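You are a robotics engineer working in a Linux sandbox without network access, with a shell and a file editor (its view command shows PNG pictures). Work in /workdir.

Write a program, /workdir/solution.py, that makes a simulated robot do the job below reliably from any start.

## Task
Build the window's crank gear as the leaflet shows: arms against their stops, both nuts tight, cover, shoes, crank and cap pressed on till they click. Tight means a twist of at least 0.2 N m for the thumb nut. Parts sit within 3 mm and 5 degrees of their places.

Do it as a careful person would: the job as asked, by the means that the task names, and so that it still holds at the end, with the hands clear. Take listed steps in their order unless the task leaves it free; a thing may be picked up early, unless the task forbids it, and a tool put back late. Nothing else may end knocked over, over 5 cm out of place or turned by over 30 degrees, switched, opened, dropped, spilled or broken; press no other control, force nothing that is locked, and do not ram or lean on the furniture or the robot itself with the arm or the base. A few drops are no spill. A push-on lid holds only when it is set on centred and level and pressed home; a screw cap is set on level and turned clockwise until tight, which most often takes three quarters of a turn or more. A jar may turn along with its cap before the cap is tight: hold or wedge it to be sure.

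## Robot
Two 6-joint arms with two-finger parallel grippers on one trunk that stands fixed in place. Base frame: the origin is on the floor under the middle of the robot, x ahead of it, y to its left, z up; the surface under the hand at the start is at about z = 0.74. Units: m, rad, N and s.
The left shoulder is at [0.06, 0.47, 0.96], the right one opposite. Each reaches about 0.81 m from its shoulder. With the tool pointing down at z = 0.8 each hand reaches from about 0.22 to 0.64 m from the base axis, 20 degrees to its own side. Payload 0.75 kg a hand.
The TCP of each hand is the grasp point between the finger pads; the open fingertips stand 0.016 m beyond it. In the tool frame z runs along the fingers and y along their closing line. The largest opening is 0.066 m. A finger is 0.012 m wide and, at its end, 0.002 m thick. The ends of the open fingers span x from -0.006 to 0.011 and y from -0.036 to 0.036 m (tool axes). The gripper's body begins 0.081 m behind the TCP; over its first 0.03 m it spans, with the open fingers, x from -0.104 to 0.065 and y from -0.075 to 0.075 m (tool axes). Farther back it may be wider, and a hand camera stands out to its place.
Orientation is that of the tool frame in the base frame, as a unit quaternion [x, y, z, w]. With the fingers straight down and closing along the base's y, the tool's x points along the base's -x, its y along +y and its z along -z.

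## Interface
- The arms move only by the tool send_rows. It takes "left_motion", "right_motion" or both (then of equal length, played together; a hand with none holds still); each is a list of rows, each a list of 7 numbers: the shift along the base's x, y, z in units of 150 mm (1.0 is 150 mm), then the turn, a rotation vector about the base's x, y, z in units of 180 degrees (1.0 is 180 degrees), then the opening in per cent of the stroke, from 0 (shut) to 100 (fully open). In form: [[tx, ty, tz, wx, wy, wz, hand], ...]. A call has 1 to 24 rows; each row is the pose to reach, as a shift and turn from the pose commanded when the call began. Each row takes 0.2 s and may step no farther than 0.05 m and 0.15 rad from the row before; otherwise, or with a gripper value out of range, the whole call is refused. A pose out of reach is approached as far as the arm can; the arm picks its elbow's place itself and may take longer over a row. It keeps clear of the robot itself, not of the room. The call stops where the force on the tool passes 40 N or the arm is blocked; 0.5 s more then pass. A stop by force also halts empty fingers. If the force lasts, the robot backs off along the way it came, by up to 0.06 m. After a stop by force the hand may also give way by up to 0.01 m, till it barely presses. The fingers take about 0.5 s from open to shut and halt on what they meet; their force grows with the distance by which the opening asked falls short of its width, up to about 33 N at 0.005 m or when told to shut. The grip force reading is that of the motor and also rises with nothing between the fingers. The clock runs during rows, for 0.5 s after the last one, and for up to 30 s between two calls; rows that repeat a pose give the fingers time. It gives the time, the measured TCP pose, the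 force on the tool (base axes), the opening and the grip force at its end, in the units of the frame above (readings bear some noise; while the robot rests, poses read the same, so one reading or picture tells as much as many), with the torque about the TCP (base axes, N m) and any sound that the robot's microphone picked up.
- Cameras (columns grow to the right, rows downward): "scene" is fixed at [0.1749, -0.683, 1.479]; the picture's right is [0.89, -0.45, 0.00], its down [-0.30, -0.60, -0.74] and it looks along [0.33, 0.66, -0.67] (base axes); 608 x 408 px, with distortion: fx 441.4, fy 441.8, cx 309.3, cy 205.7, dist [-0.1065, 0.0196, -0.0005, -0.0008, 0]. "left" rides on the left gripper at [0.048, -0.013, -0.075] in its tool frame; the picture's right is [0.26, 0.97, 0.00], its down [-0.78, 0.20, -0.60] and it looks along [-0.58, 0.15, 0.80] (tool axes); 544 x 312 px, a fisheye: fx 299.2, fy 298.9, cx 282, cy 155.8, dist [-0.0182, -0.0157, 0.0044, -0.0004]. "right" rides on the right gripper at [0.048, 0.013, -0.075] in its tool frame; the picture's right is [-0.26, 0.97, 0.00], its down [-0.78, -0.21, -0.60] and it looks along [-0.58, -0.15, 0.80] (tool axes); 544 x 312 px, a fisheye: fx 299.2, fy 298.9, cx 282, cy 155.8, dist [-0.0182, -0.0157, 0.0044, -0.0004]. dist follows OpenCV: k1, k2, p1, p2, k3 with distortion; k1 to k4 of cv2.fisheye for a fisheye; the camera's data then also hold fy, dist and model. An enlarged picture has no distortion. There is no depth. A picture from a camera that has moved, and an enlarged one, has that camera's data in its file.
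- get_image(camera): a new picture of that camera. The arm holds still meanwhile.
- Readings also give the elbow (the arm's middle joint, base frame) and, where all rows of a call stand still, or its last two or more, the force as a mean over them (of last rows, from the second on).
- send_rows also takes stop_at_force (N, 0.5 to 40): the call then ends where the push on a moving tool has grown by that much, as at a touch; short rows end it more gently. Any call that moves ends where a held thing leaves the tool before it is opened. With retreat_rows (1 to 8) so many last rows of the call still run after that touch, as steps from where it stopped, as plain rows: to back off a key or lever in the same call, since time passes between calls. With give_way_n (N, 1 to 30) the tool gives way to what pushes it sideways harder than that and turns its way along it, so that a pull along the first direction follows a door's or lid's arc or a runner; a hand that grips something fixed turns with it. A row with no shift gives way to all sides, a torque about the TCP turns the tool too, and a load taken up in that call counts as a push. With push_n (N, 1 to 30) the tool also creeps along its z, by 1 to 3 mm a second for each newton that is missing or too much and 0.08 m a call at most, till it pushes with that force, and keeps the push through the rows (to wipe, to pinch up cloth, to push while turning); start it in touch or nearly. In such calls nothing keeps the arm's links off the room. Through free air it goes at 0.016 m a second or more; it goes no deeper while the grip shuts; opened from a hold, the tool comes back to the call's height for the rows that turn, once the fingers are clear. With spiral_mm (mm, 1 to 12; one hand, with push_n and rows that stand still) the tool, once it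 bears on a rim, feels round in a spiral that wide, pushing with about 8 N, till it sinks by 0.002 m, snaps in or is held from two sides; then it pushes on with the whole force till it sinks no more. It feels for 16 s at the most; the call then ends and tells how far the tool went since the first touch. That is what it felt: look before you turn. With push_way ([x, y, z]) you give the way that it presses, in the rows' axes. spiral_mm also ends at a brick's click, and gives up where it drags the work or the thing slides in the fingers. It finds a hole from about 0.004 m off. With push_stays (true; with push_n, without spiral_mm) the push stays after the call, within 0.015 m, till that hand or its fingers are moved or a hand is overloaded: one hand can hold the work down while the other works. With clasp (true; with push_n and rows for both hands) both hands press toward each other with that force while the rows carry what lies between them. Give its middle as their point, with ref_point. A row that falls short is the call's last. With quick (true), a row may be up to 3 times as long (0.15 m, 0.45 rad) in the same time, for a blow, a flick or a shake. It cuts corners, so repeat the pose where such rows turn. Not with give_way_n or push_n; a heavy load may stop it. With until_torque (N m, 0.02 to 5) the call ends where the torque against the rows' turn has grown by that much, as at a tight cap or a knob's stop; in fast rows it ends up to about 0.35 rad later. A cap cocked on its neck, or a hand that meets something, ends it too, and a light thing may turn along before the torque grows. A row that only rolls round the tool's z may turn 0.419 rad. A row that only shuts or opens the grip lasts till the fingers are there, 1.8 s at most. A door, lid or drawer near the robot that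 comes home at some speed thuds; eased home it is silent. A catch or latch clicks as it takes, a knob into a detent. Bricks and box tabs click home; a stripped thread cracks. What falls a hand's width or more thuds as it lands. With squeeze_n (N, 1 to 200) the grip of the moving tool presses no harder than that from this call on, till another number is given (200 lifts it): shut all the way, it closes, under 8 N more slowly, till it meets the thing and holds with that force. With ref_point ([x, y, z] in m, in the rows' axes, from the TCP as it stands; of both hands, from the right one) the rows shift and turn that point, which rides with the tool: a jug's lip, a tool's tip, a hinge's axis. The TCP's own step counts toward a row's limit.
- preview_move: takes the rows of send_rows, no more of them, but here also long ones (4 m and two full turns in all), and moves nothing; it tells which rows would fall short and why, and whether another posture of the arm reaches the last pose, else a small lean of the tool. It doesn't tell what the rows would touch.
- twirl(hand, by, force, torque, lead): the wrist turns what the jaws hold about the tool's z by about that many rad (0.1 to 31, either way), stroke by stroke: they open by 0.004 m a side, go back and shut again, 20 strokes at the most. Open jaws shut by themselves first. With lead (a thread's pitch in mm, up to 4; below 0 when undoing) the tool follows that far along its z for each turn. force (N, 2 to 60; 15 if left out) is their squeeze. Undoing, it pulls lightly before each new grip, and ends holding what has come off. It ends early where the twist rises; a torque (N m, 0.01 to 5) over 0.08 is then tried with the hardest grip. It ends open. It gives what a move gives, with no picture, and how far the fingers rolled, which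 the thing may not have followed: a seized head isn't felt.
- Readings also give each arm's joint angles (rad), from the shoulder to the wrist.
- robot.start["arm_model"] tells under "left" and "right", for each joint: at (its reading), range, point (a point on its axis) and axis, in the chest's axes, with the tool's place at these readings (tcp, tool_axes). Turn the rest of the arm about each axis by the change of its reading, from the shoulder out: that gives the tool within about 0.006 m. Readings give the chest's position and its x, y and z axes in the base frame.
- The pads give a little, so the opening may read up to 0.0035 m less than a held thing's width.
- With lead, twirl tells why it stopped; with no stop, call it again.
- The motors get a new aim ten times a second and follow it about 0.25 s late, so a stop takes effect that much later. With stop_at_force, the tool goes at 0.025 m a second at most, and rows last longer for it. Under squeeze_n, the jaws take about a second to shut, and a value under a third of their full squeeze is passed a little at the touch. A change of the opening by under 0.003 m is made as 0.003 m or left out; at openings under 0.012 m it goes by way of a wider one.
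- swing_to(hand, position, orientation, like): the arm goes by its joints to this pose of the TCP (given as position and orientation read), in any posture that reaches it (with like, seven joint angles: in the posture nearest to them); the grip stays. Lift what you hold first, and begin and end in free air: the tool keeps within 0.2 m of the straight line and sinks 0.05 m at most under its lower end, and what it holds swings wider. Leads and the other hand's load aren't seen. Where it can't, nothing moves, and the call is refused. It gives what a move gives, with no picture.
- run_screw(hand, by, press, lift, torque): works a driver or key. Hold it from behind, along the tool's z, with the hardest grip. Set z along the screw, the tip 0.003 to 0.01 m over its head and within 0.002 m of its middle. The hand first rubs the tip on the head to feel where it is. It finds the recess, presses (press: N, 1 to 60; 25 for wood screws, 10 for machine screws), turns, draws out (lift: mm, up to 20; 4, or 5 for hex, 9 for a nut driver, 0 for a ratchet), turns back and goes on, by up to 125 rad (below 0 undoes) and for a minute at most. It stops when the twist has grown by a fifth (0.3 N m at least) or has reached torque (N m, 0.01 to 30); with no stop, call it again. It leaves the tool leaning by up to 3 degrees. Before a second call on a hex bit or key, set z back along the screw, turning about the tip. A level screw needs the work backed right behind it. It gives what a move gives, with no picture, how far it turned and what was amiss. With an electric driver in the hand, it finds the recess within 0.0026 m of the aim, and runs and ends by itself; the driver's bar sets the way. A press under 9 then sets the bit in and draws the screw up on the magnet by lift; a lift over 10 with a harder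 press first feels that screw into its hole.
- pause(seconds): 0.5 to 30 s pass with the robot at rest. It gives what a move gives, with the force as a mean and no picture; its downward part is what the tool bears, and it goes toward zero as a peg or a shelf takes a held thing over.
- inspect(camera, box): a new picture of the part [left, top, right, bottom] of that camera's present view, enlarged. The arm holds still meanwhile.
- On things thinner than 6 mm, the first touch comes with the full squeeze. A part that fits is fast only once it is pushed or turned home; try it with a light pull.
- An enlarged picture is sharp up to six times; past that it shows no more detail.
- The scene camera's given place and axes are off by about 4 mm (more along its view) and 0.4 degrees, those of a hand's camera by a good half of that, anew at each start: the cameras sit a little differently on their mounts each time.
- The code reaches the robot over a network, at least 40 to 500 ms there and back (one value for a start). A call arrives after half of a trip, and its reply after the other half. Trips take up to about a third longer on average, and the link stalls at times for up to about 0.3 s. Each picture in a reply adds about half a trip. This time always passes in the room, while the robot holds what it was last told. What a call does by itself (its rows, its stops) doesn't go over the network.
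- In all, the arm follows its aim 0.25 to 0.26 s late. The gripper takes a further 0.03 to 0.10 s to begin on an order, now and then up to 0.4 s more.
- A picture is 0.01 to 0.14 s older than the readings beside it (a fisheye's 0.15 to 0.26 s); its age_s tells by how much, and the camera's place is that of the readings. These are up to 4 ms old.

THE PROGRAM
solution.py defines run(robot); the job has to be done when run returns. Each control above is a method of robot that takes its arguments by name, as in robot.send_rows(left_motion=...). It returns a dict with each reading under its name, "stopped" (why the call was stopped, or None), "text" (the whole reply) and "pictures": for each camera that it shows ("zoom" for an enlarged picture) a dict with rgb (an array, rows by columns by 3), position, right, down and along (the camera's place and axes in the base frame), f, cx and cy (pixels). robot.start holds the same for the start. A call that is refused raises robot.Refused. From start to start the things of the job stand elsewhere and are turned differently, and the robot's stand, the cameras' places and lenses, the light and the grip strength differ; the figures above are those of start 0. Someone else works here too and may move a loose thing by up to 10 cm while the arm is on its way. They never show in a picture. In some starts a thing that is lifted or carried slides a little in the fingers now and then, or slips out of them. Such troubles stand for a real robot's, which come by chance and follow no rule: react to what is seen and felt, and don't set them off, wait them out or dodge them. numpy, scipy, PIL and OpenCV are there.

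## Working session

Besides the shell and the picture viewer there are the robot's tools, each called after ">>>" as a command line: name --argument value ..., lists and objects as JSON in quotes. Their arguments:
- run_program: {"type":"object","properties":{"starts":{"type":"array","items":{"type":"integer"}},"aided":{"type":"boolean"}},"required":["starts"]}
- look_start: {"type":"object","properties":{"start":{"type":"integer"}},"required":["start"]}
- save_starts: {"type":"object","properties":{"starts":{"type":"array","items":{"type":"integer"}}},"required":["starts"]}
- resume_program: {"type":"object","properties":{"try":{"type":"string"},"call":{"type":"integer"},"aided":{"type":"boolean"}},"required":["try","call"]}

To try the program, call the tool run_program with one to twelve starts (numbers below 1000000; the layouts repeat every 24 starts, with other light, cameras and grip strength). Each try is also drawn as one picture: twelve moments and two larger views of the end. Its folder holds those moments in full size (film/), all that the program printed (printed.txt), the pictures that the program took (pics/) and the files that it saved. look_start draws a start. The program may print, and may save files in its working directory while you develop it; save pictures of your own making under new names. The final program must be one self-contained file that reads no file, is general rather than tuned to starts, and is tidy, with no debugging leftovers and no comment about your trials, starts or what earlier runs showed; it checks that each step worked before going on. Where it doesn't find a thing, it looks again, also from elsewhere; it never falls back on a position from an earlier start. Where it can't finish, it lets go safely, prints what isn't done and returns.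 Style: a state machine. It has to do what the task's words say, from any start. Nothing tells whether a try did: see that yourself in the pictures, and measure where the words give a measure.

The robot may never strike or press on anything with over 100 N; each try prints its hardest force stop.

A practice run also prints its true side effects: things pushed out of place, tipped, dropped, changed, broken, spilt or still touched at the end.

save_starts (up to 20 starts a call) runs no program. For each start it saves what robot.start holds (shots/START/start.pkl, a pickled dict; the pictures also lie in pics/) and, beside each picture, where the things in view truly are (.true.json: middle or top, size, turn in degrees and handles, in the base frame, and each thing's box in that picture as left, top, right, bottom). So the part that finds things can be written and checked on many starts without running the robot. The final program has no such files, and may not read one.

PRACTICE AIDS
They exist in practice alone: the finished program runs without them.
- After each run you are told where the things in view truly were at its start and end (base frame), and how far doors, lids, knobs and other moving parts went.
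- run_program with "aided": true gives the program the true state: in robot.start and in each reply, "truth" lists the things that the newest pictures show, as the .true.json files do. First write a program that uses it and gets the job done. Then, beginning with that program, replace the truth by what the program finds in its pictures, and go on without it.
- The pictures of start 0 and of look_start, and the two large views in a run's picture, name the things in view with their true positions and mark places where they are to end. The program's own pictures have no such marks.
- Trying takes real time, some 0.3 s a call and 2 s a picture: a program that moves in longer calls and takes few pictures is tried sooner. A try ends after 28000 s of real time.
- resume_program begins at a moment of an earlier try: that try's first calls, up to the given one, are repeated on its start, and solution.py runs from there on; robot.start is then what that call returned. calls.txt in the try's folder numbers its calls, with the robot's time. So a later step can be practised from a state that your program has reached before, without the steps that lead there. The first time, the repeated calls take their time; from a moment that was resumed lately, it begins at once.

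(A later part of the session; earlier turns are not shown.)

```bash
cd /workdir && cat src/d_camera* src/e_fit* src/f_arm*
```

```text
# ---------------------------------------------------------------- pictures

class View:
    """One picture with its lens; pose is the camera's frame (right, down, along) in the base frame."""

    def __init__(self, picture):
        self.rgb = np.ascontiguousarray(picture["rgb"])
        u, _, v = np.linalg.svd(np.array([picture[k] for k in ("right", "down", "along")], float).T)
        self.pose = frame(picture["position"], u @ v)
        self.focal = np.array([picture["f"], picture.get("fy", picture["f"])])
        self.centre = np.array([picture["cx"], picture["cy"]])
        self.model, self.dist = picture.get("model"), picture.get("dist")
        self.size = np.array(self.rgb.shape[1::-1])
        self.tones = cv2.GaussianBlur(self.rgb.astype(np.float32), (0, 0), 0.6)
        self.gain = 8 / np.sqrt(cv2.GaussianBlur(self.tones.mean(2), (0, 0), 4) + 12)
        self.blockers = []

    def pixels(self, X):
        """Pixels of points given in the camera's frame."""
        k = self.dist
        if self.model == "fisheye":
            r = np.hypot(X[..., 0], X[..., 1]) + 1e-12
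            t = np.minimum(np.arctan2(r, X[..., 2]), 1.5)
            s = t * t
            flat = X[..., :2] * (t * (1 + s * (k[0] + s * (k[1] + s * (k[2] + s * k[3])))) / r)[..., None]
        else:
            flat = X[..., :2] / np.maximum(X[..., 2:], 1e-4)
            if self.model is not None:
                x, y = flat[..., 0], flat[..., 1]
                s = np.minimum(x * x + y * y, 1.5)
                gain = 1 + s * (k[0] + s * (k[1] + s * k[4]))
                flat = np.stack([x * gain + 2 * k[2] * x * y + k[3] * (s + 2 * x * x),
                                 y * gain + 2 * k[3] * x * y + k[2] * (s + 2 * y * y)], -1)
        return flat * self.focal + self.centre

    def project(self, X):
        return self.pixels(carry(inverse(self.pose), X))

    def scale_at(self, point):
        """Pixels per metre at a point."""
        return self.focal[0] / norm(point - self.pose[:3, 3])

    def shows(self, pixels, border=3):
        return ((pixels > border) & (pixels < self.size - 1 - border)).all(-1)

    def hidden(self, X, bodies):
        """Which base-frame points lie behind one of the (shape, pose) bodies or the hand's own fingers."""
        hidden, eye = np.zeros(len(X), bool), self.pose[:3, 3]
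        way = unit(X - eye)
        for shape, pose in [*bodies, *((s, self.pose @ T) for s, T in self.blockers)]:
            middle = carry(pose, shape.middle) - eye
            near = np.flatnonzero((norm(np.cross(way, middle)) < shape.radius) & ~hidden)
            if len(near):
                back = inverse(pose)
                hidden[near] = shape.hides(carry(back, X[near]), carry(back, eye))
        return hidden

    def outline(self, shape, pose, others=(), most=500):
        """The shape's visible edge points and their tangents, in its own frame."""
        P, T = shape.edges(carry(inverse(pose), self.pose[:3, 3]))
        X = carry(pose, P)
        if X[:, 2].min() < TABLE + 0.006:
            X[:, 2] = np.maximum(X[:, 2], X[:, 2].min() + MAT)
        P = carry(inverse(pose), X)
        keep = np.flatnonzero(self.shows(self.project(X)))
        keep = keep[~self.hidden(X[keep], [(shape, pose), *others])]
        if len(keep) > most:
            keep = keep[np.linspace(0, len(keep) - 1, most).astype(int)]
        return P[keep], T[keep]

    def trace(self, seen, P, T):
        """Pixels and picture normals of edge points; seen is the shape's frame in the camera's."""
        pixels = self.pixels(carry(seen, P))
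        along = unit(self.pixels(carry(seen, P + 1e-4 * T)) - pixels)
        return pixels, np.stack([along[..., 1], -along[..., 0]], -1)

    def steps(self, pixels, normals, reach):
        """Colour steps along each normal: their offsets (px) and strengths, the four strongest."""
        s = np.arange(-reach - 1.5, reach + 1.6, 0.5)
        along = np.c_[-normals[:, 1], normals[:, 0]]
        strip = sum(sample(self.tones, (pixels + k * along)[:, None] + s[:, None] * normals[:, None])
                    for k in (-1, 0, 1)) / 3
        slope = norm(strip[:, 2:] - strip[:, :-2]) * sample(self.gain, pixels[:, None]) / np.sqrt(3)
        a, b, c = slope[:, :-2], slope[:, 1:-1], slope[:, 2:]
        strength = np.where((b > a) & (b >= c), b, 0)
        offset = s[2:-2] + 0.25 * (a - c) / np.minimum(a - 2 * b + c, -1e-6)
        best = np.argsort(-strength * np.exp(-0.5 * (s[2:-2] / reach) ** 2), 1)[:, :4]
        return np.take_along_axis(offset, best, 1), np.take_along_axis(strength, best, 1)


def sample(image, pixels):
    pixels = np.asarray(pixels, np.float32)
    return cv2.remap(image, pixels[..., 0], pixels[..., 1], cv2.INTER_LINEAR, borderMode=cv2.BORDER_REPLICATE)


def match_steps(offsets, strengths, moved, width):
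    """For edge points that have moved along their normals: what is left to go, and a weight."""
    rest = offsets - moved[:, None]
    faith = strengths ** 2 / (strengths ** 2 + 3.5 ** 2)
    fit = faith * np.exp(-0.5 * np.minimum(rest / width, 9) ** 2)
    best = np.argmax(fit * (strengths + 1e-3) ** 0.5, 1)[:, None]
    return np.take_along_axis(rest, best, 1)[:, 0], np.take_along_axis(fit, best, 1)[:, 0]


class Fit:
    """Where a shape was seen: pose, twist from the guess, its covariance, and the share of edges found."""

    def __init__(self, pose, twist, doubt, score, count):
        self.pose, self.twist, self.doubt, self.score, self.count = pose, twist[:6], doubt[:6, :6], score, count
        self.swell = twist[6]  # dev


def spreads(*sigmas):
    return np.diag(np.square(sigmas))


def refine(views, shape, guess, doubt, others=(), pivot=None, widths=(4, 2.5, 1.6, 1.1, 1), twist=np.zeros(6)):
    """Moves the shape, by a twist about the pivot with this covariance, until its edges lie on the pictures'.

    The shape may also swell a little, so that its apparent size says little about its distance."""
    pivot = frame(carry(guess, shape.middle) if pivot is None else pivot)
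    firmness, twist = np.linalg.inv(block_diag(doubt, (0.3 * MM / shape.radius) ** 2)), np.r_[twist, 0]
    for width in widths:
        moved = nudged(pivot, twist[:6])
        pose, found = moved @ inverse(pivot) @ guess, []
        for view in views:
            P, T = view.outline(shape, pose, others)
            if len(P) > 8:
                P = P + twist[6] * (P - shape.middle)
                X = carry(pose, P)
                pixels, normals = view.trace(inverse(view.pose) @ pose, P, T)
                G = (((view.project(X + 1e-5 * np.eye(3)[:, None]) - pixels) * normals).sum(-1) / 1e-5).T
                slopes = np.c_[G, np.cross(X - moved[:3, 3], G), (G * (X - carry(pose, shape.middle))).sum(1)]
                found.append((slopes, *view.steps(pixels, normals, 2.5 * width)))
        if not found:
            return Fit(guess, np.zeros(7), doubt, 0, 0)
        A, offsets, strengths = (np.vstack(f) for f in zip(*found))
        step, trust = np.zeros(7), min(1, 80 * len(found) / len(A)) / (0.6 * width) ** 2
        for _ in range(4):
            rest, weight = match_steps(offsets, strengths, A @ step, width)
            H = A.T @ (A * weight[:, None]) * trust + firmness
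            step += np.linalg.solve(H, A.T @ (rest * weight) * trust - firmness @ (twist + step))
        twist = twist + step
    return Fit(nudged(pivot, twist[:6]) @ inverse(pivot) @ guess, twist, np.linalg.inv(H), weight.mean(), len(A))


def grain_of(image, blur):
    """Which way the edges of a picture run: doubled angles as vectors, at most 1 long."""
    soft = cv2.GaussianBlur(image, (0, 0), blur)
    gx, gy = cv2.Sobel(soft, -1, 1, 0) / 8, cv2.Sobel(soft, -1, 0, 1) / 8
    a, b, c = (gx * gx).mean(2), (gx * gy).mean(2), (gy * gy).mean(2)
    faint = (cv2.GaussianBlur(soft.mean(2), (0, 0), 4) + 12) * 0.08 / blur ** 1.5
    return np.dstack([a - c, 2 * b]) / (a + c + faint)[..., None]


def doubled(normals):
    return np.stack([normals[..., 0] ** 2 - normals[..., 1] ** 2, 2 * normals[..., 0] * normals[..., 1]], -1)


def hunt(view, shape, guess, doubt, others, pivot):
    """The twists about the pivot, out to three times the doubt, at which the shape's edges lie best on the picture's."""
    P, T = view.outline(shape, guess, others, 120)
    if len(P) < 12:
        return []
    X, root = carry(guess, P) - pivot, np.linalg.cholesky(doubt)
    pixels, normals = view.trace(inverse(view.pose) @ guess, P, T)
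    moves = np.array([(view.project(pivot + X + 1e-3 * (t[:3] + np.cross(t[3:], X))) - pixels).ravel() for t in root.T])
    ways, sizes, _ = np.linalg.svd(moves * 1e3 / np.sqrt(len(P)), full_matrices=False)
    cell = 2.5
    while np.prod(2 * (3 * sizes / cell).astype(int) + 1) > 25000:
        cell *= 1.1
    ticks = [np.arange(-int(3 * s / cell), int(3 * s / cell) + 1) * cell / s for s in np.maximum(sizes, 1e-6)]
    grid = np.stack(np.meshgrid(*ticks), -1).reshape(-1, 6)
    grid = grid[norm(grid) < 3.3]
    twists = grid @ (root @ ways).T
    pixels = view.project(pivot + twists[:, None, :3] + X @ Rotation.from_rotvec(-twists[:, 3:]).as_matrix())
    grain = sample(grain_of(view.tones, 0.5 * cell), pixels)
    score = ((grain * doubled(normals)).sum(-1) * view.shows(pixels)).mean(1) - 0.003 * norm(grid) ** 2
    best = []
    while len(best) < 4 and score.max() > 0:
        best.append(np.argmax(score))
        score[norm((grid - grid[best[-1]]) * sizes) < 2.1 * cell] = 0
    return [(twists[i], cell) for i in best]


def locate(views, shape, guess, doubt, others=(), pivot=None):
    """The best fit of the shape to the views within the doubt about its guessed pose."""
    pivot = carry(guess, shape.middle) if pivot is None else pivot
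    fits = [refine(views, shape, guess, doubt, others, pivot, [*(w for w in (9, 6, 4, 2.5) if w < 1.5 * cell), 1.6, 1.1, 1], twist)
            for twist, cell in hunt(views[-1], shape, guess, doubt, others, pivot) or [(np.zeros(6), 3)]]
    return max(fits, key=lambda f: f.score - 0.002 * f.twist @ np.linalg.solve(doubt, f.twist))


def peaks(score, size):
    """Flat indices of the local maxima, best first."""
    score = score.astype(np.float32)
    tops = np.flatnonzero(score >= cv2.dilate(score, np.ones((size, size))))
    return tops[np.argsort(-score.ravel()[tops])]


# ---------------------------------------------------------------- the arms

UPPER_ARM, FOREARM, HAND = np.array([0.05955, 0, 0.3]), 0.3, 0.2
LOWEST = np.array([-1.5, -1.2, 0.38, -1.9, 0.3, -2.9])
HIGHEST = np.array([1.5, 1.17, 2.55, 1.9, 2.12, 2.9])
DOWN = np.diag([-1.0, 1, -1])
STROKE = 0.066
TOE = np.array([6, 0, 15]) * MM         # where the line through the pads' contacts leaves the fingertips
SAG = np.array([0, -27, -10, 0, -6, 0]) * 1e-3          # rad by which a joint rests off its aim at full reach
SLACK = np.array([5, 13.5, 7.5, 3, 3, 3]) * 1e-3        # rad by which a moving joint trails its aim
STIFFNESS = np.array([43, 265, 227, 10, 37, 10])        # N m per rad
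CRUISE = TABLE + 0.115
BODY_FRONT, BODY_TOP = 0.187, 0.94


def chain(q):
    """The tool's frame as seen from the shoulder, with the joints' axes and a point on each."""
    upper = rot_z(q[0]) @ rot_y(q[1])
    fore = upper @ rot_y(q[2])
    rolled = fore @ rot_z(q[3])
    tool = rolled @ rot_y(q[4]) @ rot_z(q[5])
    elbow = upper @ UPPER_ARM
    wrist = elbow + FOREARM * fore[:, 2]
    axes = np.array([UP, upper[:, 1], upper[:, 1], fore[:, 2], rolled[:, 1], tool[:, 2]])
    return frame(wrist + HAND * tool[:, 2], tool), axes, np.array([0 * UP, 0 * UP, elbow, wrist, wrist, wrist])


def jacobian(q, point=None):
    tool, axes, points = chain(q)
    return np.r_[np.cross(axes, (tool[:3, 3] if point is None else point) - points).T, axes.T]


def unchain(T):
    """The joint angles for tool frames seen from the shoulder; the arm is stretched where they are too far."""
    x, y, z = np.moveaxis(T[..., :3, 3] - HAND * T[..., :3, 2], -1, 0)
    upper, crook = norm(UPPER_ARM), np.arctan2(UPPER_ARM[0], UPPER_ARM[2])
    bend = np.arccos(np.clip((x * x + y * y + z * z - upper ** 2 - FOREARM ** 2) / (2 * upper * FOREARM), -1, 1))
    waist = np.arctan2(y, x)
    pitch = np.arctan2(np.hypot(x, y), z) - np.arctan2(FOREARM * np.sin(bend), upper + FOREARM * np.cos(bend)) + bend
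    M = Rotation.from_euler("ZY", np.stack([waist, pitch], -1).reshape(-1, 2)).as_matrix()
    M = np.swapaxes(M, 1, 2).reshape(T[..., :3, :3].shape) @ T[..., :3, :3]
    return np.stack([waist, pitch - bend - crook, bend + crook, np.arctan2(M[..., 1, 2], M[..., 0, 2]),
                     np.arccos(np.clip(M[..., 2, 2], -1, 1)), np.arctan2(M[..., 2, 1], -M[..., 2, 0])], -1)


def weight_on(q):
    """The arm's own weight on each joint, as a share of that at full reach."""
    tool, axes, points = chain(q)
    arms = [(1.0, 0.6 * points[2], 2), (0.75, (points[2] + points[3]) / 2, 3), (0.85, points[3] + 0.07 * tool[:3, 2], 5)]
    torque = sum(mass * (np.cross(place - points, -UP) * axes).sum(1) * (np.arange(6) < n) for mass, place, n in arms)
    return torque / [1, 1.04, 0.4, 0.06, 0.06, 1]


def usable(q, beyond=0):
    return ((q >= LOWEST - 2.5 * beyond) & (q <= HIGHEST + beyond)).all(-1)


def heading_of(tool):
    return np.arctan2(-tool[0, 1], tool[1, 1])


def near_body(points):
    return ((points[..., 0] < BODY_FRONT) & (points[..., 2] < BODY_TOP)).any(-1)


def attitude(heading, lean):
    """Tool axes that close level and across the heading, with the fingers leaning along it."""
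    return rot_z(heading) @ rot_y(-lean) @ DOWN


class Setback(Exception):
    """A step did not go as planned."""


class Arm:
    """One arm with its readings, its aim, and what the pictures have shown of its errors."""

    # joint offsets, bending under the arm's weight, the shoulder's place and the camera's place on the hand
    ERRORS = np.r_[0.015, 0.018, 0.018, 0.05, 0.04, 0.05, 0.008, 0.008, 0.008,
                   [0.006] * 3, [0.007] * 3, [0.003] * 3, [0.004] * 3]
    DRIFT = np.r_[[0.0006] * 3, [0.0016] * 3, [0] * 3, [0.0003] * 3, [0] * 9]

    def __init__(self, robot, side):
        self.robot, self.side, self.outward = robot, side, 1 if side == "left" else -1
        self.signs = np.array([-1, 1, 1, -1, 1, -1]) if side == "left" else np.ones(6)
        start = robot.start
        self.shoulder = frame(np.round(np.add(start["chest position"], start["arm_model"][side]["point"][1]), 3))
        self.errors, self.doubt = np.zeros(len(self.ERRORS)), spreads(*self.ERRORS)
        self.aim, self.plan, self.lead, self.bias = None, None, np.zeros(6), np.zeros(6)
        self.opening, self.load, self.clicks = STROKE, np.empty((0, 3)), 0
        self.read(start)
        self.mount = inverse(self.shoulder @ chain(self.q)[0]) @ View(start["pictures"][side]).pose

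    def read(self, reply):
        """Takes the joint angles from a reply, made finer by the tool's place."""
        def own(name):
            return np.array(reply[f"{self.side}_{name}"], float)

        q = np.delete(own("joint angles"), 2) * self.signs
        rest = own("position") - (self.shoulder @ chain(q)[0])[:3, 3]
        J = jacobian(q)[:3]
        self.q = q + J.T @ np.linalg.solve(J @ J.T + 0.01 * np.eye(3), rest)
        self.width, self.force, self.torque = own("gripper_width"), own("contact_force"), own("wrist_torque")
        self.reply = reply
        self.clicks += any(line.startswith("heard") and ("snap" in line or "click" in line)
                           for line in reply.get("text", "").splitlines())

    def bends(self, q, errors):
        bends = errors[:6].copy()
        bends[[1, 2, 4]] += errors[6:9] * weight_on(q)[[1, 2, 4]]
        return bends

    def tool(self, q=None, errors=None):
        """Where the tool truly is at these joint readings."""
        q, errors = self.q if q is None else q, self.errors if errors is None else errors
        return nudged(self.shoulder, errors[9:15]) @ chain(q + self.bends(q, errors))[0]

    def eye(self, errors=None):
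        """The hand camera's frame in the tool's."""
        return nudged(self.mount, (self.errors if errors is None else errors)[15:])

    def joints(self, tool):
        """The joint readings at which the tool truly has this pose (or these poses)."""
        q = unchain(inverse(nudged(self.shoulder, self.errors[9:15])) @ tool)
        return q - (self.bends(q - self.errors[:6], self.errors) if q.ndim == 1 else self.errors[:6])

    def sight(self, view, shape, pose=None, others=()):
        """Learns the arm's errors from where a known shape shows: at a pose in the room, or else on the hand."""
        def seen(errors):
            anchor = self.tool(view.q) if pose is None else self.tool(view.q, errors)
            return gap(view.pose @ inverse(anchor @ self.eye(errors)) @ frame(pivot), frame(pivot))

        view.pose = self.tool(view.q) @ self.eye()
        pivot = view.pose[:3, 3]
        J = np.array([seen(self.errors + 1e-6 * e) for e in np.eye(len(self.errors))]).T / 1e-6
        doubt = self.doubt if pose is None else self.doubt + spreads(*self.DRIFT)
        prior = J @ doubt @ J.T + (spreads(*[4e-4] * 6) if pose is None else spreads(*[1e-5] * 6))
        fit = locate([view], shape, self.tool(view.q) if pose is None else pose, prior, others, pivot)
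        if fit.score > 0.55 and fit.count > 25:
            gain = doubt @ J.T @ np.linalg.inv(prior)
            self.errors = self.errors + gain @ fit.twist
            self.doubt = doubt + gain @ (fit.doubt - prior) @ gain.T
            view.pose = self.tool(view.q) @ self.eye()
            return fit
        return None

    def picture(self, box=None):
        if box is None:
            view = View(self.robot.get_image(camera=self.side)["pictures"][self.side])
        else:
            view = View(self.robot.inspect(camera=self.side, box=box)["pictures"]["zoom"])
        self.q = view.q = unchain(inverse(self.shoulder) @ view.pose @ inverse(self.mount))
        view.pose = self.tool() @ self.eye()
        view.blockers = [(finger_shape(self.width), inverse(self.eye()))]
        return view

    def wake(self):
        """Gives the arm an aim that is known."""
        aim = self.q + SAG * weight_on(self.q)
        tool = self.shoulder @ chain(aim)[0]
        self.aim, self.plan, self.lead, self.bias = aim, self.q, np.zeros(6), np.zeros(6)
        self.read(self.robot.swing_to(hand=self.side, position=tool[:3, 3].tolist(),
                                      orientation=Rotation.from_matrix(tool[:3, :3]).as_quat().tolist(),
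                                      like=np.insert(aim * self.signs, 2, 0).tolist()))

    def send(self, aims, opening=None, **options):
        """Plays joint aims as rows. False where a stop ended them early."""
        self.opening = self.opening if opening is None else float(np.clip(opening, 0, STROKE))
        for first in range(0, len(aims), 24):
            before, batch = chain(self.aim)[0], aims[first:first + 24]
            rows = [[*(gap(chain(aim)[0], before) / np.repeat([0.15, np.pi], 3)).tolist(), 100 * self.opening / STROKE]
                    for aim in batch]
            self.read(self.robot.send_rows(**{f"{self.side}_motion": rows}, **options))
            self.aim = np.array(batch[-1])
            if self.reply["stopped"] or "out of reach" in self.reply["text"]:
                self.wake()
                return False
        return True

    def follow(self, path, opening=None, stride=0.044, push=np.zeros(6), **options):
        """Goes through joint readings; each joint's aim leads by its sag, by its friction and by a wrench to exert."""
        aims = [self.aim, self.aim]
        for q in path:
            self.lead, self.plan = np.clip(self.lead + 10 * (q - self.plan), -SLACK, SLACK), q
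            aims.append(q + SAG * weight_on(q) + self.lead + self.bias)
        if push.any():
            aims[-1] = aims[-1] + jacobian(self.plan, carry(chain(self.plan)[0], TOE)).T @ push / STIFFNESS
        if not self.send(paced(aims, stride), opening, **options):
            return False
        if np.abs(self.q - self.plan).max() > 0.25:
            self.wake()
            return False
        return True

    def grip(self, opening):
        return self.send([self.aim] * 2, opening)

    def line(self, start, goal):
        """Joint readings along the straight way between two poses of the tool, as far as it can be gone."""
        twist = gap(goal, start)
        count = 1 + int(max(norm(twist[:3]) / 0.003, norm(twist[3:]) / 0.03))
        path = (self.joints(nudged(start, twist * k / count)) for k in range(1, count + 1))
        return list(itertools.takewhile(lambda q: usable(q, 0.05), path))

    def glide(self, goal, **options):
        return self.follow(self.line(self.tool(self.plan), goal), **options)

    def extent(self, q):
        """Points on the hand and its load."""
        return carry(self.tool(q), np.vstack([hand_points(STROKE), self.load]))

    def lowest(self, q):
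        return self.extent(q)[:, 2].min()

    def travel(self, goal, opening=None, ground=None):
        """Goes straight up, over the ground's heights or over everything, and straight down to these joint readings."""
        def between(a, b):
            return np.linspace(a, b, 2 + int(np.abs(a - b).max() / 0.04))

        def way_up(q):
            return [q, *self.line(self.tool(q), raised(self.tool(q), max(0, level - self.lowest(q))))]

        def lifted(q):
            while self.lowest(q) < level - 0.002:
                q = q - [0, 0.004, 0, 0, 0, 0]
            return q

        level, self.bias = CRUISE, np.zeros(6)
        if ground:
            level = max((ground(X) - X[:, 2]).max() + X[:, 2].min() for X in map(self.extent, between(self.plan, goal)))
        up, down = way_up(self.plan), way_up(goal)[::-1]
        if not self.follow([*up, *map(lifted, between(up[-1], down[0])), *down], opening):
            raise Setback(f"the {self.side} arm was stopped on its way")

    def park(self):
        self.travel(np.array([1.4 * self.outward, -0.3, 1.95, 0, 1.3, 0]))

    def funnel(self, goal):
        """The way down to a pose, by height, on which every joint keeps turning one way and so lands evenly."""
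        end = self.joints(goal)
        rates = (self.joints(raised(goal, 0.005)) - end) / 0.005
        rates += np.array([0, 0.5, -1, 0, 0.5, 0]) * max(0, rates[2] + 1.5)
        least = np.array([0.25, 0, 0, 0.7, 0.7, 0.7])
        choices = np.where(np.abs(rates) < least, least * list(itertools.product((1, -1), repeat=6)), rates)
        rates = choices[norm((choices - rates) @ jacobian(end).T * [1, 1, 0.3, 0.03, 0.03, 0.03]).argmin()]
        return lambda height: end + rates * height

    def land(self, goal, top=0.012):
        """Comes down the funnel to a pose, making up on the way for what the joints fall short."""
        way = self.funnel(goal)
        self.glide(self.tool(way(top + 0.004)), stride=0.012)
        for height, gain in ((0.6 * top, 0.6), (0.25 * top, 0.4), (0, 0)):
            self.follow(np.linspace(self.plan, way(height), 6)[1:], stride=0.004)
            self.bias += gain * np.clip(self.plan - self.q, -0.012, 0.012)
        return gap(self.tool(), goal)

    def ease(self, opening=None):
        """Stops pushing, wherever the arm has got to, and then sets the fingers."""
        self.plan, self.lead, self.bias = self.q, np.zeros(6), np.zeros(6)
        self.follow([self.q])
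        if opening is not None:
            self.grip(opening)


def paced(aims, stride):
    """Rows along the joint aims that start and end gently and are at most a stride long."""
    corners = np.array(aims)
    dense = np.vstack([np.linspace(a, b, 2 + int(np.abs(b - a).max() / 0.1))[:-1] for a, b in zip(corners, corners[1:])]
                      + [corners[-1]])
    tools = [chain(q)[0] for q in dense]
    steps = np.array([gap(b, a) for a, b in zip(tools, tools[1:])])
    cost = np.max([norm(steps[:, :3]) / stride, norm(steps[:, 3:]) / min(0.13, 12 * stride),
                   np.abs(np.diff(dense, axis=0)).max(1) / 0.2], 0)
    along = np.r_[0, np.cumsum(cost + 1e-9)]
    speeds = np.r_[0.5, np.ones(int(np.ceil(max(0, along[-1] - 1.3)))), 0.6, 0.2]
    marks = np.r_[np.cumsum(speeds) / speeds.sum(), 1] * along[-1]
    return np.stack([np.interp(marks, along, dense[:, j]) for j in range(6)], 1)
```

```bash
cd /workdir && cat src/g_survey* src/h_plan*
```

```text
# ---------------------------------------------------------------- finding things on the table

BENCH = np.array([[0.2, -0.48], [0.8, 0.5]])


class Part:
    """A thing of the kit and where it was last seen; seat is set once it has been fitted."""

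    def __init__(self, kind, pose, merit=0.0):
        self.kind, self.pose, self.merit, self.seat = kind, pose, merit, None

    @property
    def body(self):
        return self.kind.shape, self.pose

    @property
    def middle(self):
        return carry(self.pose, self.kind.shape.middle)

    @property
    def points(self):
        return carry(self.pose, self.kind.shape.sample)

    @property
    def rest(self):
        """The way of lying that is nearest to the part's pose."""
        ups = (self.pose @ self.kind.turns)[:, 2, :3]
        return max(self.kind.rests, key=lambda rest: (ups @ rest[2, :3]).max())

    def doubt(self, shift, turn):
        """The covariance of the part's pose; its height and tilt are known where it lies on the table."""
        rest = self.rest
        height = self.middle[2] - TABLE - carry(rest, self.kind.shape.middle)[2]
        lies = abs(height) < 0.003 and (self.pose[2, :3] @ self.kind.turns[:, :3, :3] @ rest[2, :3]).max() > 0.997
        turn = turn * (0.04 / min(0.04, self.kind.shape.radius)) if self.kind.period_at(self.pose) else 1e-4
        return level_doubt(shift, *((0.001, 0.005) if lies else (0.003, 0.05)), turn)

    def overlaps(self, other):
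        small, large = sorted((self, other), key=lambda part: part.kind.shape.radius)
        points = carry(inverse(large.pose) @ small.pose, thinned(small.kind.shape.cloud, 300))
        return (large.kind.shape.distance(points) < 0).mean() > 0.1


def level_doubt(shift, height, tilt, turn):
    return spreads(shift, shift, height, tilt, tilt, turn)


def colour_of(views, part):
    """The part's middle colour in the views that show it."""
    points = carry(part.pose, thinned(part.kind.shape.cloud, 400))
    found = []
    for view in views:
        pixels = view.project(points)
        found.append(sample(view.tones, pixels[None])[0][view.shows(pixels) & ~view.hidden(points, ())])
    found = np.vstack(found)
    return np.median(found, 0) if len(found) > 40 else None


def colour_misfit(views, part):
    """How unlike its kind's colour the part shows, in units of what light and shade can do."""
    colour = colour_of(views, part)
    if colour is None:
        return np.inf
    ratio = np.log((colour + 12) / (part.kind.colour + 12))
    return np.hypot(norm(ratio - ratio.mean()) / 0.22, ratio.mean() / 0.45)


class Plan:
    """One level of the bench as seen from straight above, put together from views that share one eye."""

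    CELL = 1 * MM

    def __init__(self, views, region, level=TABLE):
        self.views, self.low, self.level, self.eye = views, region[0], level, views[0].pose[:3, 3]
        x, y = (np.arange(a, b, self.CELL) for a, b in region.T)
        ground = np.stack([*np.meshgrid(x, y), np.full((len(y), len(x)), level)], -1)
        image, inside = np.zeros(ground.shape, np.float32), np.zeros(ground.shape[:2])
        for view in views:
            pixels = view.project(ground)
            depth = np.minimum(pixels, view.size - 1 - pixels).min(-1)
            better = depth > inside
            image[better], inside[better] = sample(view.tones, pixels)[better], depth[better]
        shown = cv2.erode((inside > 0).astype(np.float32), np.ones((7, 7)))[..., None]
        self.grain = {1: grain_of(image, 1.0) * shown, 2: cv2.pyrDown(grain_of(image, 1.6) * shown)}

    def flat(self, X):
        """Where points show on the level."""
        return self.eye[:2] + (X - self.eye)[:, :2] * (self.eye[2] - self.level) / (self.eye[2] - X[:, 2:])

    def erase(self, part):
        """Takes out the edges that this part accounts for."""
        spots = (self.flat(carry(part.pose, part.kind.shape.cloud)) - self.low) / self.CELL
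        for step, grain in self.grain.items():
            mask = np.zeros(grain.shape[:2], np.uint8)
            mask[tuple(np.clip((spots[:, ::-1] / step).round().astype(int), 0, np.array(mask.shape) - 1).T)] = 1
            grain[cv2.dilate(mask, np.ones((7 - 2 * step,) * 2)) > 0] = 0

    def stencil(self, shape, pose, cell):
        """The shape's edges as they would show in the plan, and the pixel of its origin."""
        eye = carry(inverse(pose), self.eye)
        P, T = shape.edges(eye)
        keep = thinned(np.arange(len(P)), 700)
        keep = keep[~shape.hides(P[keep], eye)]
        a, b = self.flat(carry(pose, P[keep])), self.flat(carry(pose, P[keep] + 1e-4 * T[keep]))
        spots = np.round((a - pose[:2, 3]) / cell).astype(int)
        corner = np.minimum(spots.min(0), 0)
        stencil = np.zeros((*(np.maximum(spots.max(0), 0) - corner + 1)[::-1], 2), np.float32)
        stencil[tuple((spots - corner).T[::-1])] = -doubled(unit(b - a))
        return stencil / norm(stencil).sum(), -corner

    def candidates(self, kind, rest):
        """The places where the edges of this kind, lying this way, lie best on the plan's."""
        shape, period, found = kind.shape, kind.period_at(rest), []
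        step = 2 if shape.radius > 0.04 else 1
        grain, cell = self.grain[step], step * self.CELL
        yaws = np.arange(0, period, min(0.35, 0.008 / shape.radius)) if period else [0]
        tile = min(170, 7 * (self.eye[2] - self.level) / carry(rest, shape.sample)[:, 2].max())
        cuts = [np.linspace(0, n, 1 + int(np.ceil(n / tile))).astype(int) for n in grain.shape[1::-1]]
        for (x0, x1), (y0, y1) in itertools.product(*(list(zip(c, c[1:])) for c in cuts)):
            centre = np.r_[self.low + cell * np.array([x0 + x1, y0 + y1]) / 2, self.level]
            for yaw in yaws:
                lying = frame(axes=rot_z(yaw)) @ rest
                stencil, (u, v) = self.stencil(shape, frame(centre) @ lying, cell)
                size = x1 - x0 + stencil.shape[1] - 1, y1 - y0 + stencil.shape[0] - 1
                window = cv2.warpAffine(grain, np.float32([[1, 0, u - x0], [0, 1, v - y0]]), size, flags=cv2.INTER_NEAREST)
                score = cv2.matchTemplate(window, stencil, cv2.TM_CCORR)
                for i in peaks(score, 9)[:2 if period else 8]:
                    place = self.low + cell * np.array([x0 + i % (x1 - x0), y0 + i // (x1 - x0)])
                    found.append(Part(kind, frame([*place, self.level]) @ lying, score.flat[i]))
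        return distinct(found, 80)


def distinct(parts, most):
    """The best of these parts, leaving out those that lie as a better one does."""
    kept = []
    for part in sorted(parts, key=lambda p: -p.merit):
        if not any(norm(part.pose[:3, 3] - k.pose[:3, 3]) < 0.008 and (part.pose[:3, :3] * k.pose[:3, :3]).sum() > 2.7
                   for k in kept):
            kept.append(part)
            if len(kept) == most:
                break
    return kept


def judged(views, part, others=()):
    """A candidate fitted to the views that show it, with a merit from its edges and its colour; or None."""
    kind = part.kind
    views = [v for v in views if v.shows(v.project(part.middle), -0.5 * kind.shape.radius * v.scale_at(part.middle))]
    misfit = colour_misfit(views, part) if views else np.inf
    if misfit > 4:
        return None
    fit = refine(views, kind.shape, part.pose, part.doubt(0.004, 0.1), others, widths=(6, 4, 2.5, 1.6, 1.1, 1))
    return Part(kind, fit.pose, 0.3 * part.merit + 0.7 * fit.score - 0.03 * misfit ** 2)


def recognise(plan, kind, rests, lay=lambda part: [part], others=()):
    """The likeliest parts of a kind in the plan, best first; lay tells how a candidate could really lie."""
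    found = []
    for rest in rests:
        laid = (part for candidate in plan.candidates(kind, rest) for part in lay(candidate))
        found += [judged(plan.views, part, others) for part in itertools.islice(laid, 12 if kind.period_at(rest) else 25)]
    return distinct(filter(None, found), 6)


# ---------------------------------------------------------------- choosing grasps

LEANS = np.radians([-25, -10, 0, 10, 17, 24, 30, 35, 40, 45, 50])
NEVER = 1e3
DETOUR = 5


class Grasp:
    """The tool's pose on a part, the part's width between the fingers, and a price for using it.

    Only a firm grasp is good for fitting the part."""

    def __init__(self, kind, pose, width, play, price, firm=True):
        self.kind, self.pose, self.width, self.price, self.firm = kind, pose, width, price, firm
        self.opening, self.release = min(STROKE, width + 2 * play), min(STROKE, width + 2 * min(play, 0.004))
        self.leeway = np.array([4 if kind in (LEVER, PLATE, COVER) and play else 1.5, 2.2,
                                1.4 if kind in (LEVER, RING, BEARING) else 2]) * MM
        self.points = np.vstack([hand_points(width), hand_points(self.opening)[:FINGER_POINTS]])

    def fits(self):
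        return self.kind.shape.distance(carry(self.pose, hand_points(self.opening))).min() > -0.2 * MM


def grasps_at(kind, x, y, floor, width, headings=(0,), play=6, price=0.0, tip=TOE):
    """Grasps (mm, degrees) that close level through an upright line, with the fingertips just above a floor."""
    found = []
    for heading, lean in itertools.product(np.radians(headings), LEANS):
        axes = attitude(heading, lean)
        below = (tip @ axes.T)[2] - (hand_points(0)[:FINGER_POINTS] @ axes.T)[:, 2].min()
        pose = frame(np.array([x, y, floor]) * MM + below * UP - axes @ tip, axes)
        found.append(Grasp(kind, pose, width * MM, play * MM, price))
    return found


def tipping_grasps(kind, point, width, closing=(0, 1, 0), count=24):
    """Grasps (mm) from all round a closing line through a point, by which a part can be tipped over or upright."""
    found = []
    for angle in np.arange(count) * WHOLE / count:
        along = rot(angle * np.array(closing)) @ np.roll(closing, 1)
        axes = np.c_[np.cross(closing, along), closing, along]
        found.append(Grasp(kind, frame(np.array(point) * MM - axes @ (TOE - 3 * MM * UP), axes), width * MM, 5 * MM, 2, False))
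    return found


def fitting(grasps):
    return [grasp for grasp in grasps if grasp.fits]


@functools.cache
def grasps_of(kind):
    def rounded(floor, middle, width, play=6):
        return grasps_at(kind, 0, 0, floor, width, play=play) + tipping_grasps(kind, (0, 0, middle), width)

    both, phases = (0, 180), np.arange(0, 45, 7.5)
    return fitting({
        BEARING: lambda: rounded(5, 7, 16),
        BUSHING: lambda: rounded(6, 11, 15),
        RING: lambda: rounded(0.8, 6, 25.9),
        NUT: lambda: rounded(3.5, 9, 24.9),
        COLLAR: lambda: rounded(4.5, 9.5, 23.7, 4.5),
        SHOE: lambda: rounded(3, 7, 18),
        CAP: lambda: rounded(1.5, 6, 22.2),
        LEVER: lambda: [g for x in (36, 55, 75) for g in grasps_at(kind, x, 0, 4.4, 8, both, 4, (x - 36) / 20)]
        + [g for s in (1, -1) for g in grasps_at(kind, -1.9, -2.3 * s, 2, 46.4, np.add(both, 140.6 * s), 4, 6)],
        SPINDLE: lambda: grasps_at(kind, 0, 0, 36, 9.9, phases)
        + tipping_grasps(kind, (0, 0, 34), 9.9, rot_z(np.pi / 8)[:, 1]),
        PLATE: lambda: grasps_at(kind, 21, -18.4, 7, 6.2, both) + grasps_at(kind, 21, -18.4, 7, 37, (90, -90), 4, 1),
        COVER: lambda: [g for x in (-20, 0, 20) for g in grasps_at(kind, x, -11.4, 13, 59, both, price=abs(x) / 20)],
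        CRANK: lambda: grasps_at(kind, 0, 0, 2.5, 24, np.add.outer(both, np.arange(-30, 31, 15)).ravel())
        + [g for s in (1, -1) for g in tipping_grasps(kind, (60.3, 0, 23), 17, (s, 0, 0), 48)
           + tipping_grasps(kind, (30, 0, 4), 7.2, (0, 0, s))],
    }[kind]())


@functools.cache
def presses_of(kind):
    """Poses of the fingertips on top of a part, for pressing it home."""
    around, edge = np.arange(0, 360, 15), np.array([9, 0, 16]) * MM
    x, y, floor, width, headings = {SHOE: (0, 0, 14, 0, [0]), CAP: (0, 0, 13.5, 0, [0]), CRANK: (0, 0, 15.2, 13, around),
                                    COVER: (3, -11.4, 25, 0, around)}[kind]
    return fitting(grasps_at(kind, x, y, floor, width, headings, 0, tip=edge))


@functools.cache
def nudges_of(kind):
    """Grasps by which a fitted part can be turned where it is."""
    if kind is LEVER:
        return fitting(grasps_at(kind, ARM_PIN, 0, 6, 5.6, np.arange(0, 360, 15), 4))
    return [grasp for grasp in grasps_of(kind) if grasp.firm]


class Terrain:
    """How high things stand on the table, grown sideways by several margins."""

    MARGINS = ((1.5, NEVER), (3, 4), (6, 1), (10, 0.3))
    STAND = Shape(Prism(box(-278, -233, 7, 53), 0, 30))

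    def __init__(self, jig, parts):
        self.jig = jig.pose
        points = np.vstack([carry(p.pose, p.kind.shape.cloud) for p in (jig, *parts)] + [carry(jig.pose, self.STAND.cloud)])
        points = points[np.argsort(points[:, 2])]
        heights = np.zeros(((BENCH[1] - BENCH[0]) / MM).astype(int) + 1, np.float32)
        heights[self.cells(points)] = points[:, 2] + 0.5 * MM
        self.heights = [cv2.dilate(heights, cv2.getStructuringElement(cv2.MORPH_ELLIPSE, (int(2 * margin) | 1,) * 2))
                        for margin, _ in self.MARGINS]
        self.wide = cv2.dilate(self.heights[-1], np.ones((21, 21)))
        self.floor = np.maximum(cv2.morphologyEx(heights, cv2.MORPH_CLOSE, np.ones((3, 3))), TABLE)

    @staticmethod
    def cells(points):
        spots = ((np.clip(points[..., :2], *BENCH) - BENCH[0]) / MM).astype(int)
        return spots[..., 0], spots[..., 1]

    def walls(self, points):
        """How high the stations on either side and the leaflet behind may stand at these points."""
        x, y, _ = np.moveaxis(carry(inverse(self.jig), points), -1, 0)
        sides = np.minimum(3 * (np.abs(x) - 0.31), np.where(y > -0.125, 0.12, 0.065)) * (y < 0.115)
        return TABLE + np.maximum(np.maximum(sides, 2.5 * (y - 0.115)), 0)

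    def ground(self, points):
        """The heights at which these points can be carried."""
        return np.clip(np.maximum(self.wide[self.cells(points)], self.walls(points)) + 0.016, TABLE + 0.022, TABLE + 0.14)

    def crowding(self, points):
        """A price for how near the points come to things."""
        cells, z = self.cells(points), points[..., 2]
        price = NEVER * ((z.min(-1) < TABLE - 0.5 * MM) | near_body(points))
        for heights, (_, toll) in zip(self.heights, self.MARGINS):
            price = np.maximum(price, toll * (z < heights[cells]).any(-1))
        return price + np.maximum(self.walls(points) - z, 0).max(-1) / 0.015

    def clearance(self, points):
        return (points[:, 2] - self.floor[self.cells(points)]).min()

    def levels(self, region):
        """The heights within a region on which something could have come to lie, each with the box round it."""
        (i0, i1), (j0, j1) = self.cells(region)
        floor = self.floor[i0:i1, j0:j1]
        steps = np.ceil((floor - TABLE - 1e-3) / 0.009)
        for step in np.unique(steps[steps > 0]):
            cells = np.argwhere(steps == step)
            if len(cells) > 150:
                yield np.median(floor[steps == step]), BENCH[0] + (np.array([cells.min(0), cells.max(0)]) + [i0, j0]) * MM

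    def settled(self, part, eye):
        """The part as it would come to rest on what is under it, keeping its place as seen from the eye."""
        slopes = np.array(list(itertools.product(np.arange(-0.4, 0.41, 0.025), repeat=2)))
        pose, shape = part.pose, part.kind.shape
        for _ in range(2):
            points, centre = carry(pose, shape.sample), carry(pose, shape.cloud.mean(0))
            lifts = (self.floor[self.cells(points)] - points[:, 2] - slopes @ (points - centre)[:, :2].T).max(1)
            best = np.argmin(lifts + 0.003 * norm(slopes))
            shift = (eye - centre) * lifts[best] / (eye[2] - centre[2])
            pose = frame(centre + shift, rot([slopes[best, 1], -slopes[best, 0], 0])) @ frame(-centre) @ pose
        return Part(part.kind, pose, part.merit)


def strain(q):
    """A price for postures in which the arm moves unevenly or nears a joint's end."""
    price = (np.maximum(1.05 - q[..., 2], 0) / 0.27) ** 2 + (q[..., 3] / 1.3) ** 2 + (q[..., 5] / 2.3) ** 4
    price += (np.maximum(q[..., 2] - 2.2, 0) / 0.3) ** 2 + (np.maximum(0.55 - q[..., 4], 0) / 0.2) ** 2
    return np.where(usable(q), price, NEVER)


def lean_of(tools):
    return np.arctan2(-tools[..., 2, 0], -tools[..., 2, 2])


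def tool_prices(arms, tools, grasp, terrain, headroom):
    """For each arm, the price of having the tool at each of these poses and of coming down to it."""
    prices = np.full((len(arms), len(tools)), NEVER)
    down = np.flatnonzero((tools[:, 2, 2] < -0.55) & (np.abs(tools[:, 2, 1]) < 0.45))
    if len(down):
        T, lean = tools[down], lean_of(tools[down])
        above = T + headroom * np.outer([0, 0, 1, 0], [0, 0, 0, 1])
        prices[:, down] = [np.maximum(strain(arm.joints(T)), 0.6 * strain(arm.joints(above))) for arm in arms]
        prices[:, down] += 0.5 * (((lean - 0.15) / 0.6) ** 2 + (lean < -0.05)) + 4 * np.abs(T[:, 2, 1])
    reached = np.flatnonzero(prices.min(0) < NEVER / 2)
    if len(reached):
        T = tools[reached]
        prices[:, reached] += terrain.crowding(grasp.points @ np.swapaxes(T[:, :3, :3], 1, 2) + T[:, None, :3, 3])
    return prices


class Holds:
    """For each arm and grasp, the price of holding a part at a pose, and the best turn of the part for it."""

    def __init__(self, arms, grasps, pose, terrain, headroom=0.04):
        self.arms, self.grasps, posed = arms, grasps, pose @ grasps[0].kind.turns
        prices = np.stack([tool_prices(arms, posed @ g.pose, g, terrain, headroom) + g.price / 2 for g in grasps], 1)
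        self.prices, self.poses = prices.min(2), posed[prices.argmin(2)]

    def to(self, goal, tolls=0):
        """The cheapest carry from this pose to that of other holds."""
        prices = self.prices + goal.prices + tolls
        best = np.unravel_index(prices.argmin(), prices.shape)
        return Move(self.arms[best[0]], self.grasps[best[1]], self.poses[best], goal.poses[best], prices[best])


class Move:
    """One carry: which arm takes the part by which grasp, and the part's pose before and after."""

    def __init__(self, arm, grasp, start, goal, price):
        self.arm, self.grasp, self.start, self.goal, self.price = arm, grasp, start, goal, price


def free_spots(kind, rest, terrain, most):
    """Poses on the mat in front of the jig where a part could be set down for a while."""
    spots = []
    for x, y, yaw in np.random.default_rng(0).uniform([-0.22, -0.235, 0], [0.22, -0.065, kind.period_at(rest)], (1500, 3)):
        lying = frame(axes=rot_z(yaw)) @ rest
        pose = terrain.jig @ frame([x, y, 0] - carry(lying, kind.shape.middle) * [1, 1, 0]) @ lying
        points = carry(pose, kind.shape.sample)
        across, along, _ = carry(inverse(terrain.jig), points).T
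        if along.min() > -0.255 and np.abs(across).max() < 0.27 and not terrain.heights[-1][terrain.cells(points)].any():
            spots.append(pose)
            if len(spots) == most:
                break
    return spots


def route(part, start, goal, terrain, tolls, direct=True):
    """The first of the carries that take a part from its holds to those of its seat, and the price of them all.

    The first carry ends on the mat where the part has to be turned, tipped or handed to the other arm."""
    kind = part.kind
    move = start.to(goal, tolls)
    if direct and move.price < 1.5 * DETOUR:
        return move, move.price, True
    rests = kind.rests[:1] if part.rest is kind.rests[0] else kind.rests[kind is SPINDLE:]
    stops = [Holds(start.arms, start.grasps, pose, terrain)
             for rest in rests for pose in free_spots(kind, rest, terrain, 60 if kind.period_at(rest) else 30)]
    nodes = [start, *stops, goal]
    prices = np.array([node.prices.ravel() for node in nodes])
    hops = np.array([(prices + row).min(1) for row in prices + np.ravel(tolls)]) + DETOUR * (4 if kind is SPINDLE else 1)
    hops[0, -1] += NEVER * (not direct)
    totals, onward = dijkstra(hops.T, indices=len(nodes) - 1, return_predecessors=True)
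    return start.to(nodes[onward[0]], tolls), totals[0] - DETOUR, nodes[onward[0]] is goal


# ---------------------------------------------------------------- the leaflet

class Seat:
    """A part's place in the jig (mm, degrees) and how it gets there.

    The part engages at each of its gates above its place, and the fingers can bring it down to drop above it.
    Its guide is the seat of the loose part that it goes onto, with the point on that part at which they first meet."""

    def __init__(self, kind, place, z, gates, drop=0, yaw=0, guide=None):
        self.kind, self.pose = kind, frame(np.array([*place, z]) * MM, rot_z(np.radians(yaw)))
        self.gates, self.drop, self.guide, self.part = np.array(gates) * MM, drop * MM, guide, None


def mirrored(place):
    return -place[0], place[1]


def leaflet():
    """The seats in the order of the leaflet."""
    pivots, posts, pins = ((p, mirrored(p)) for p in (PIVOT, POST, (PIVOT[0] + ARM_PIN, STOPPED)))
    levers = [Seat(LEVER, pivots[0], 24, [15.5], yaw=0.3), Seat(LEVER, pivots[1], 24, [15.5], yaw=179.7)]
    spindle = Seat(SPINDLE, BORE, 14, [10], yaw=71.5)
    top = (spindle, (0, 0, 72))
    crank = Seat(CRANK, BORE, 74, [12], yaw=29.5, guide=top)
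    return [Seat(BEARING, BORE, 12, [10], 5), *(Seat(BUSHING, p, 22, [23.5]) for p in pivots),
            *levers,
            *(Seat(RING, p, 32, [7.5], 1) for p in pivots), spindle,
            Seat(PLATE, (0, 0), 41.2, [16.8]),
            *(Seat(NUT, p, 46, [12]) for p in posts), Seat(COLLAR, BORE, 41, [45, 5], 2, guide=top),
            Seat(COVER, (0, 0), 46, [18], guide=top),
            *(Seat(SHOE, p, 28, [9.3], guide=(lever, (ARM_PIN, 0, 13))) for p, lever in zip(pins, levers)),
            crank,
            Seat(CAP, BORE, 89.2, [5.8], guide=(crank, (0, 0, 21)))]
```

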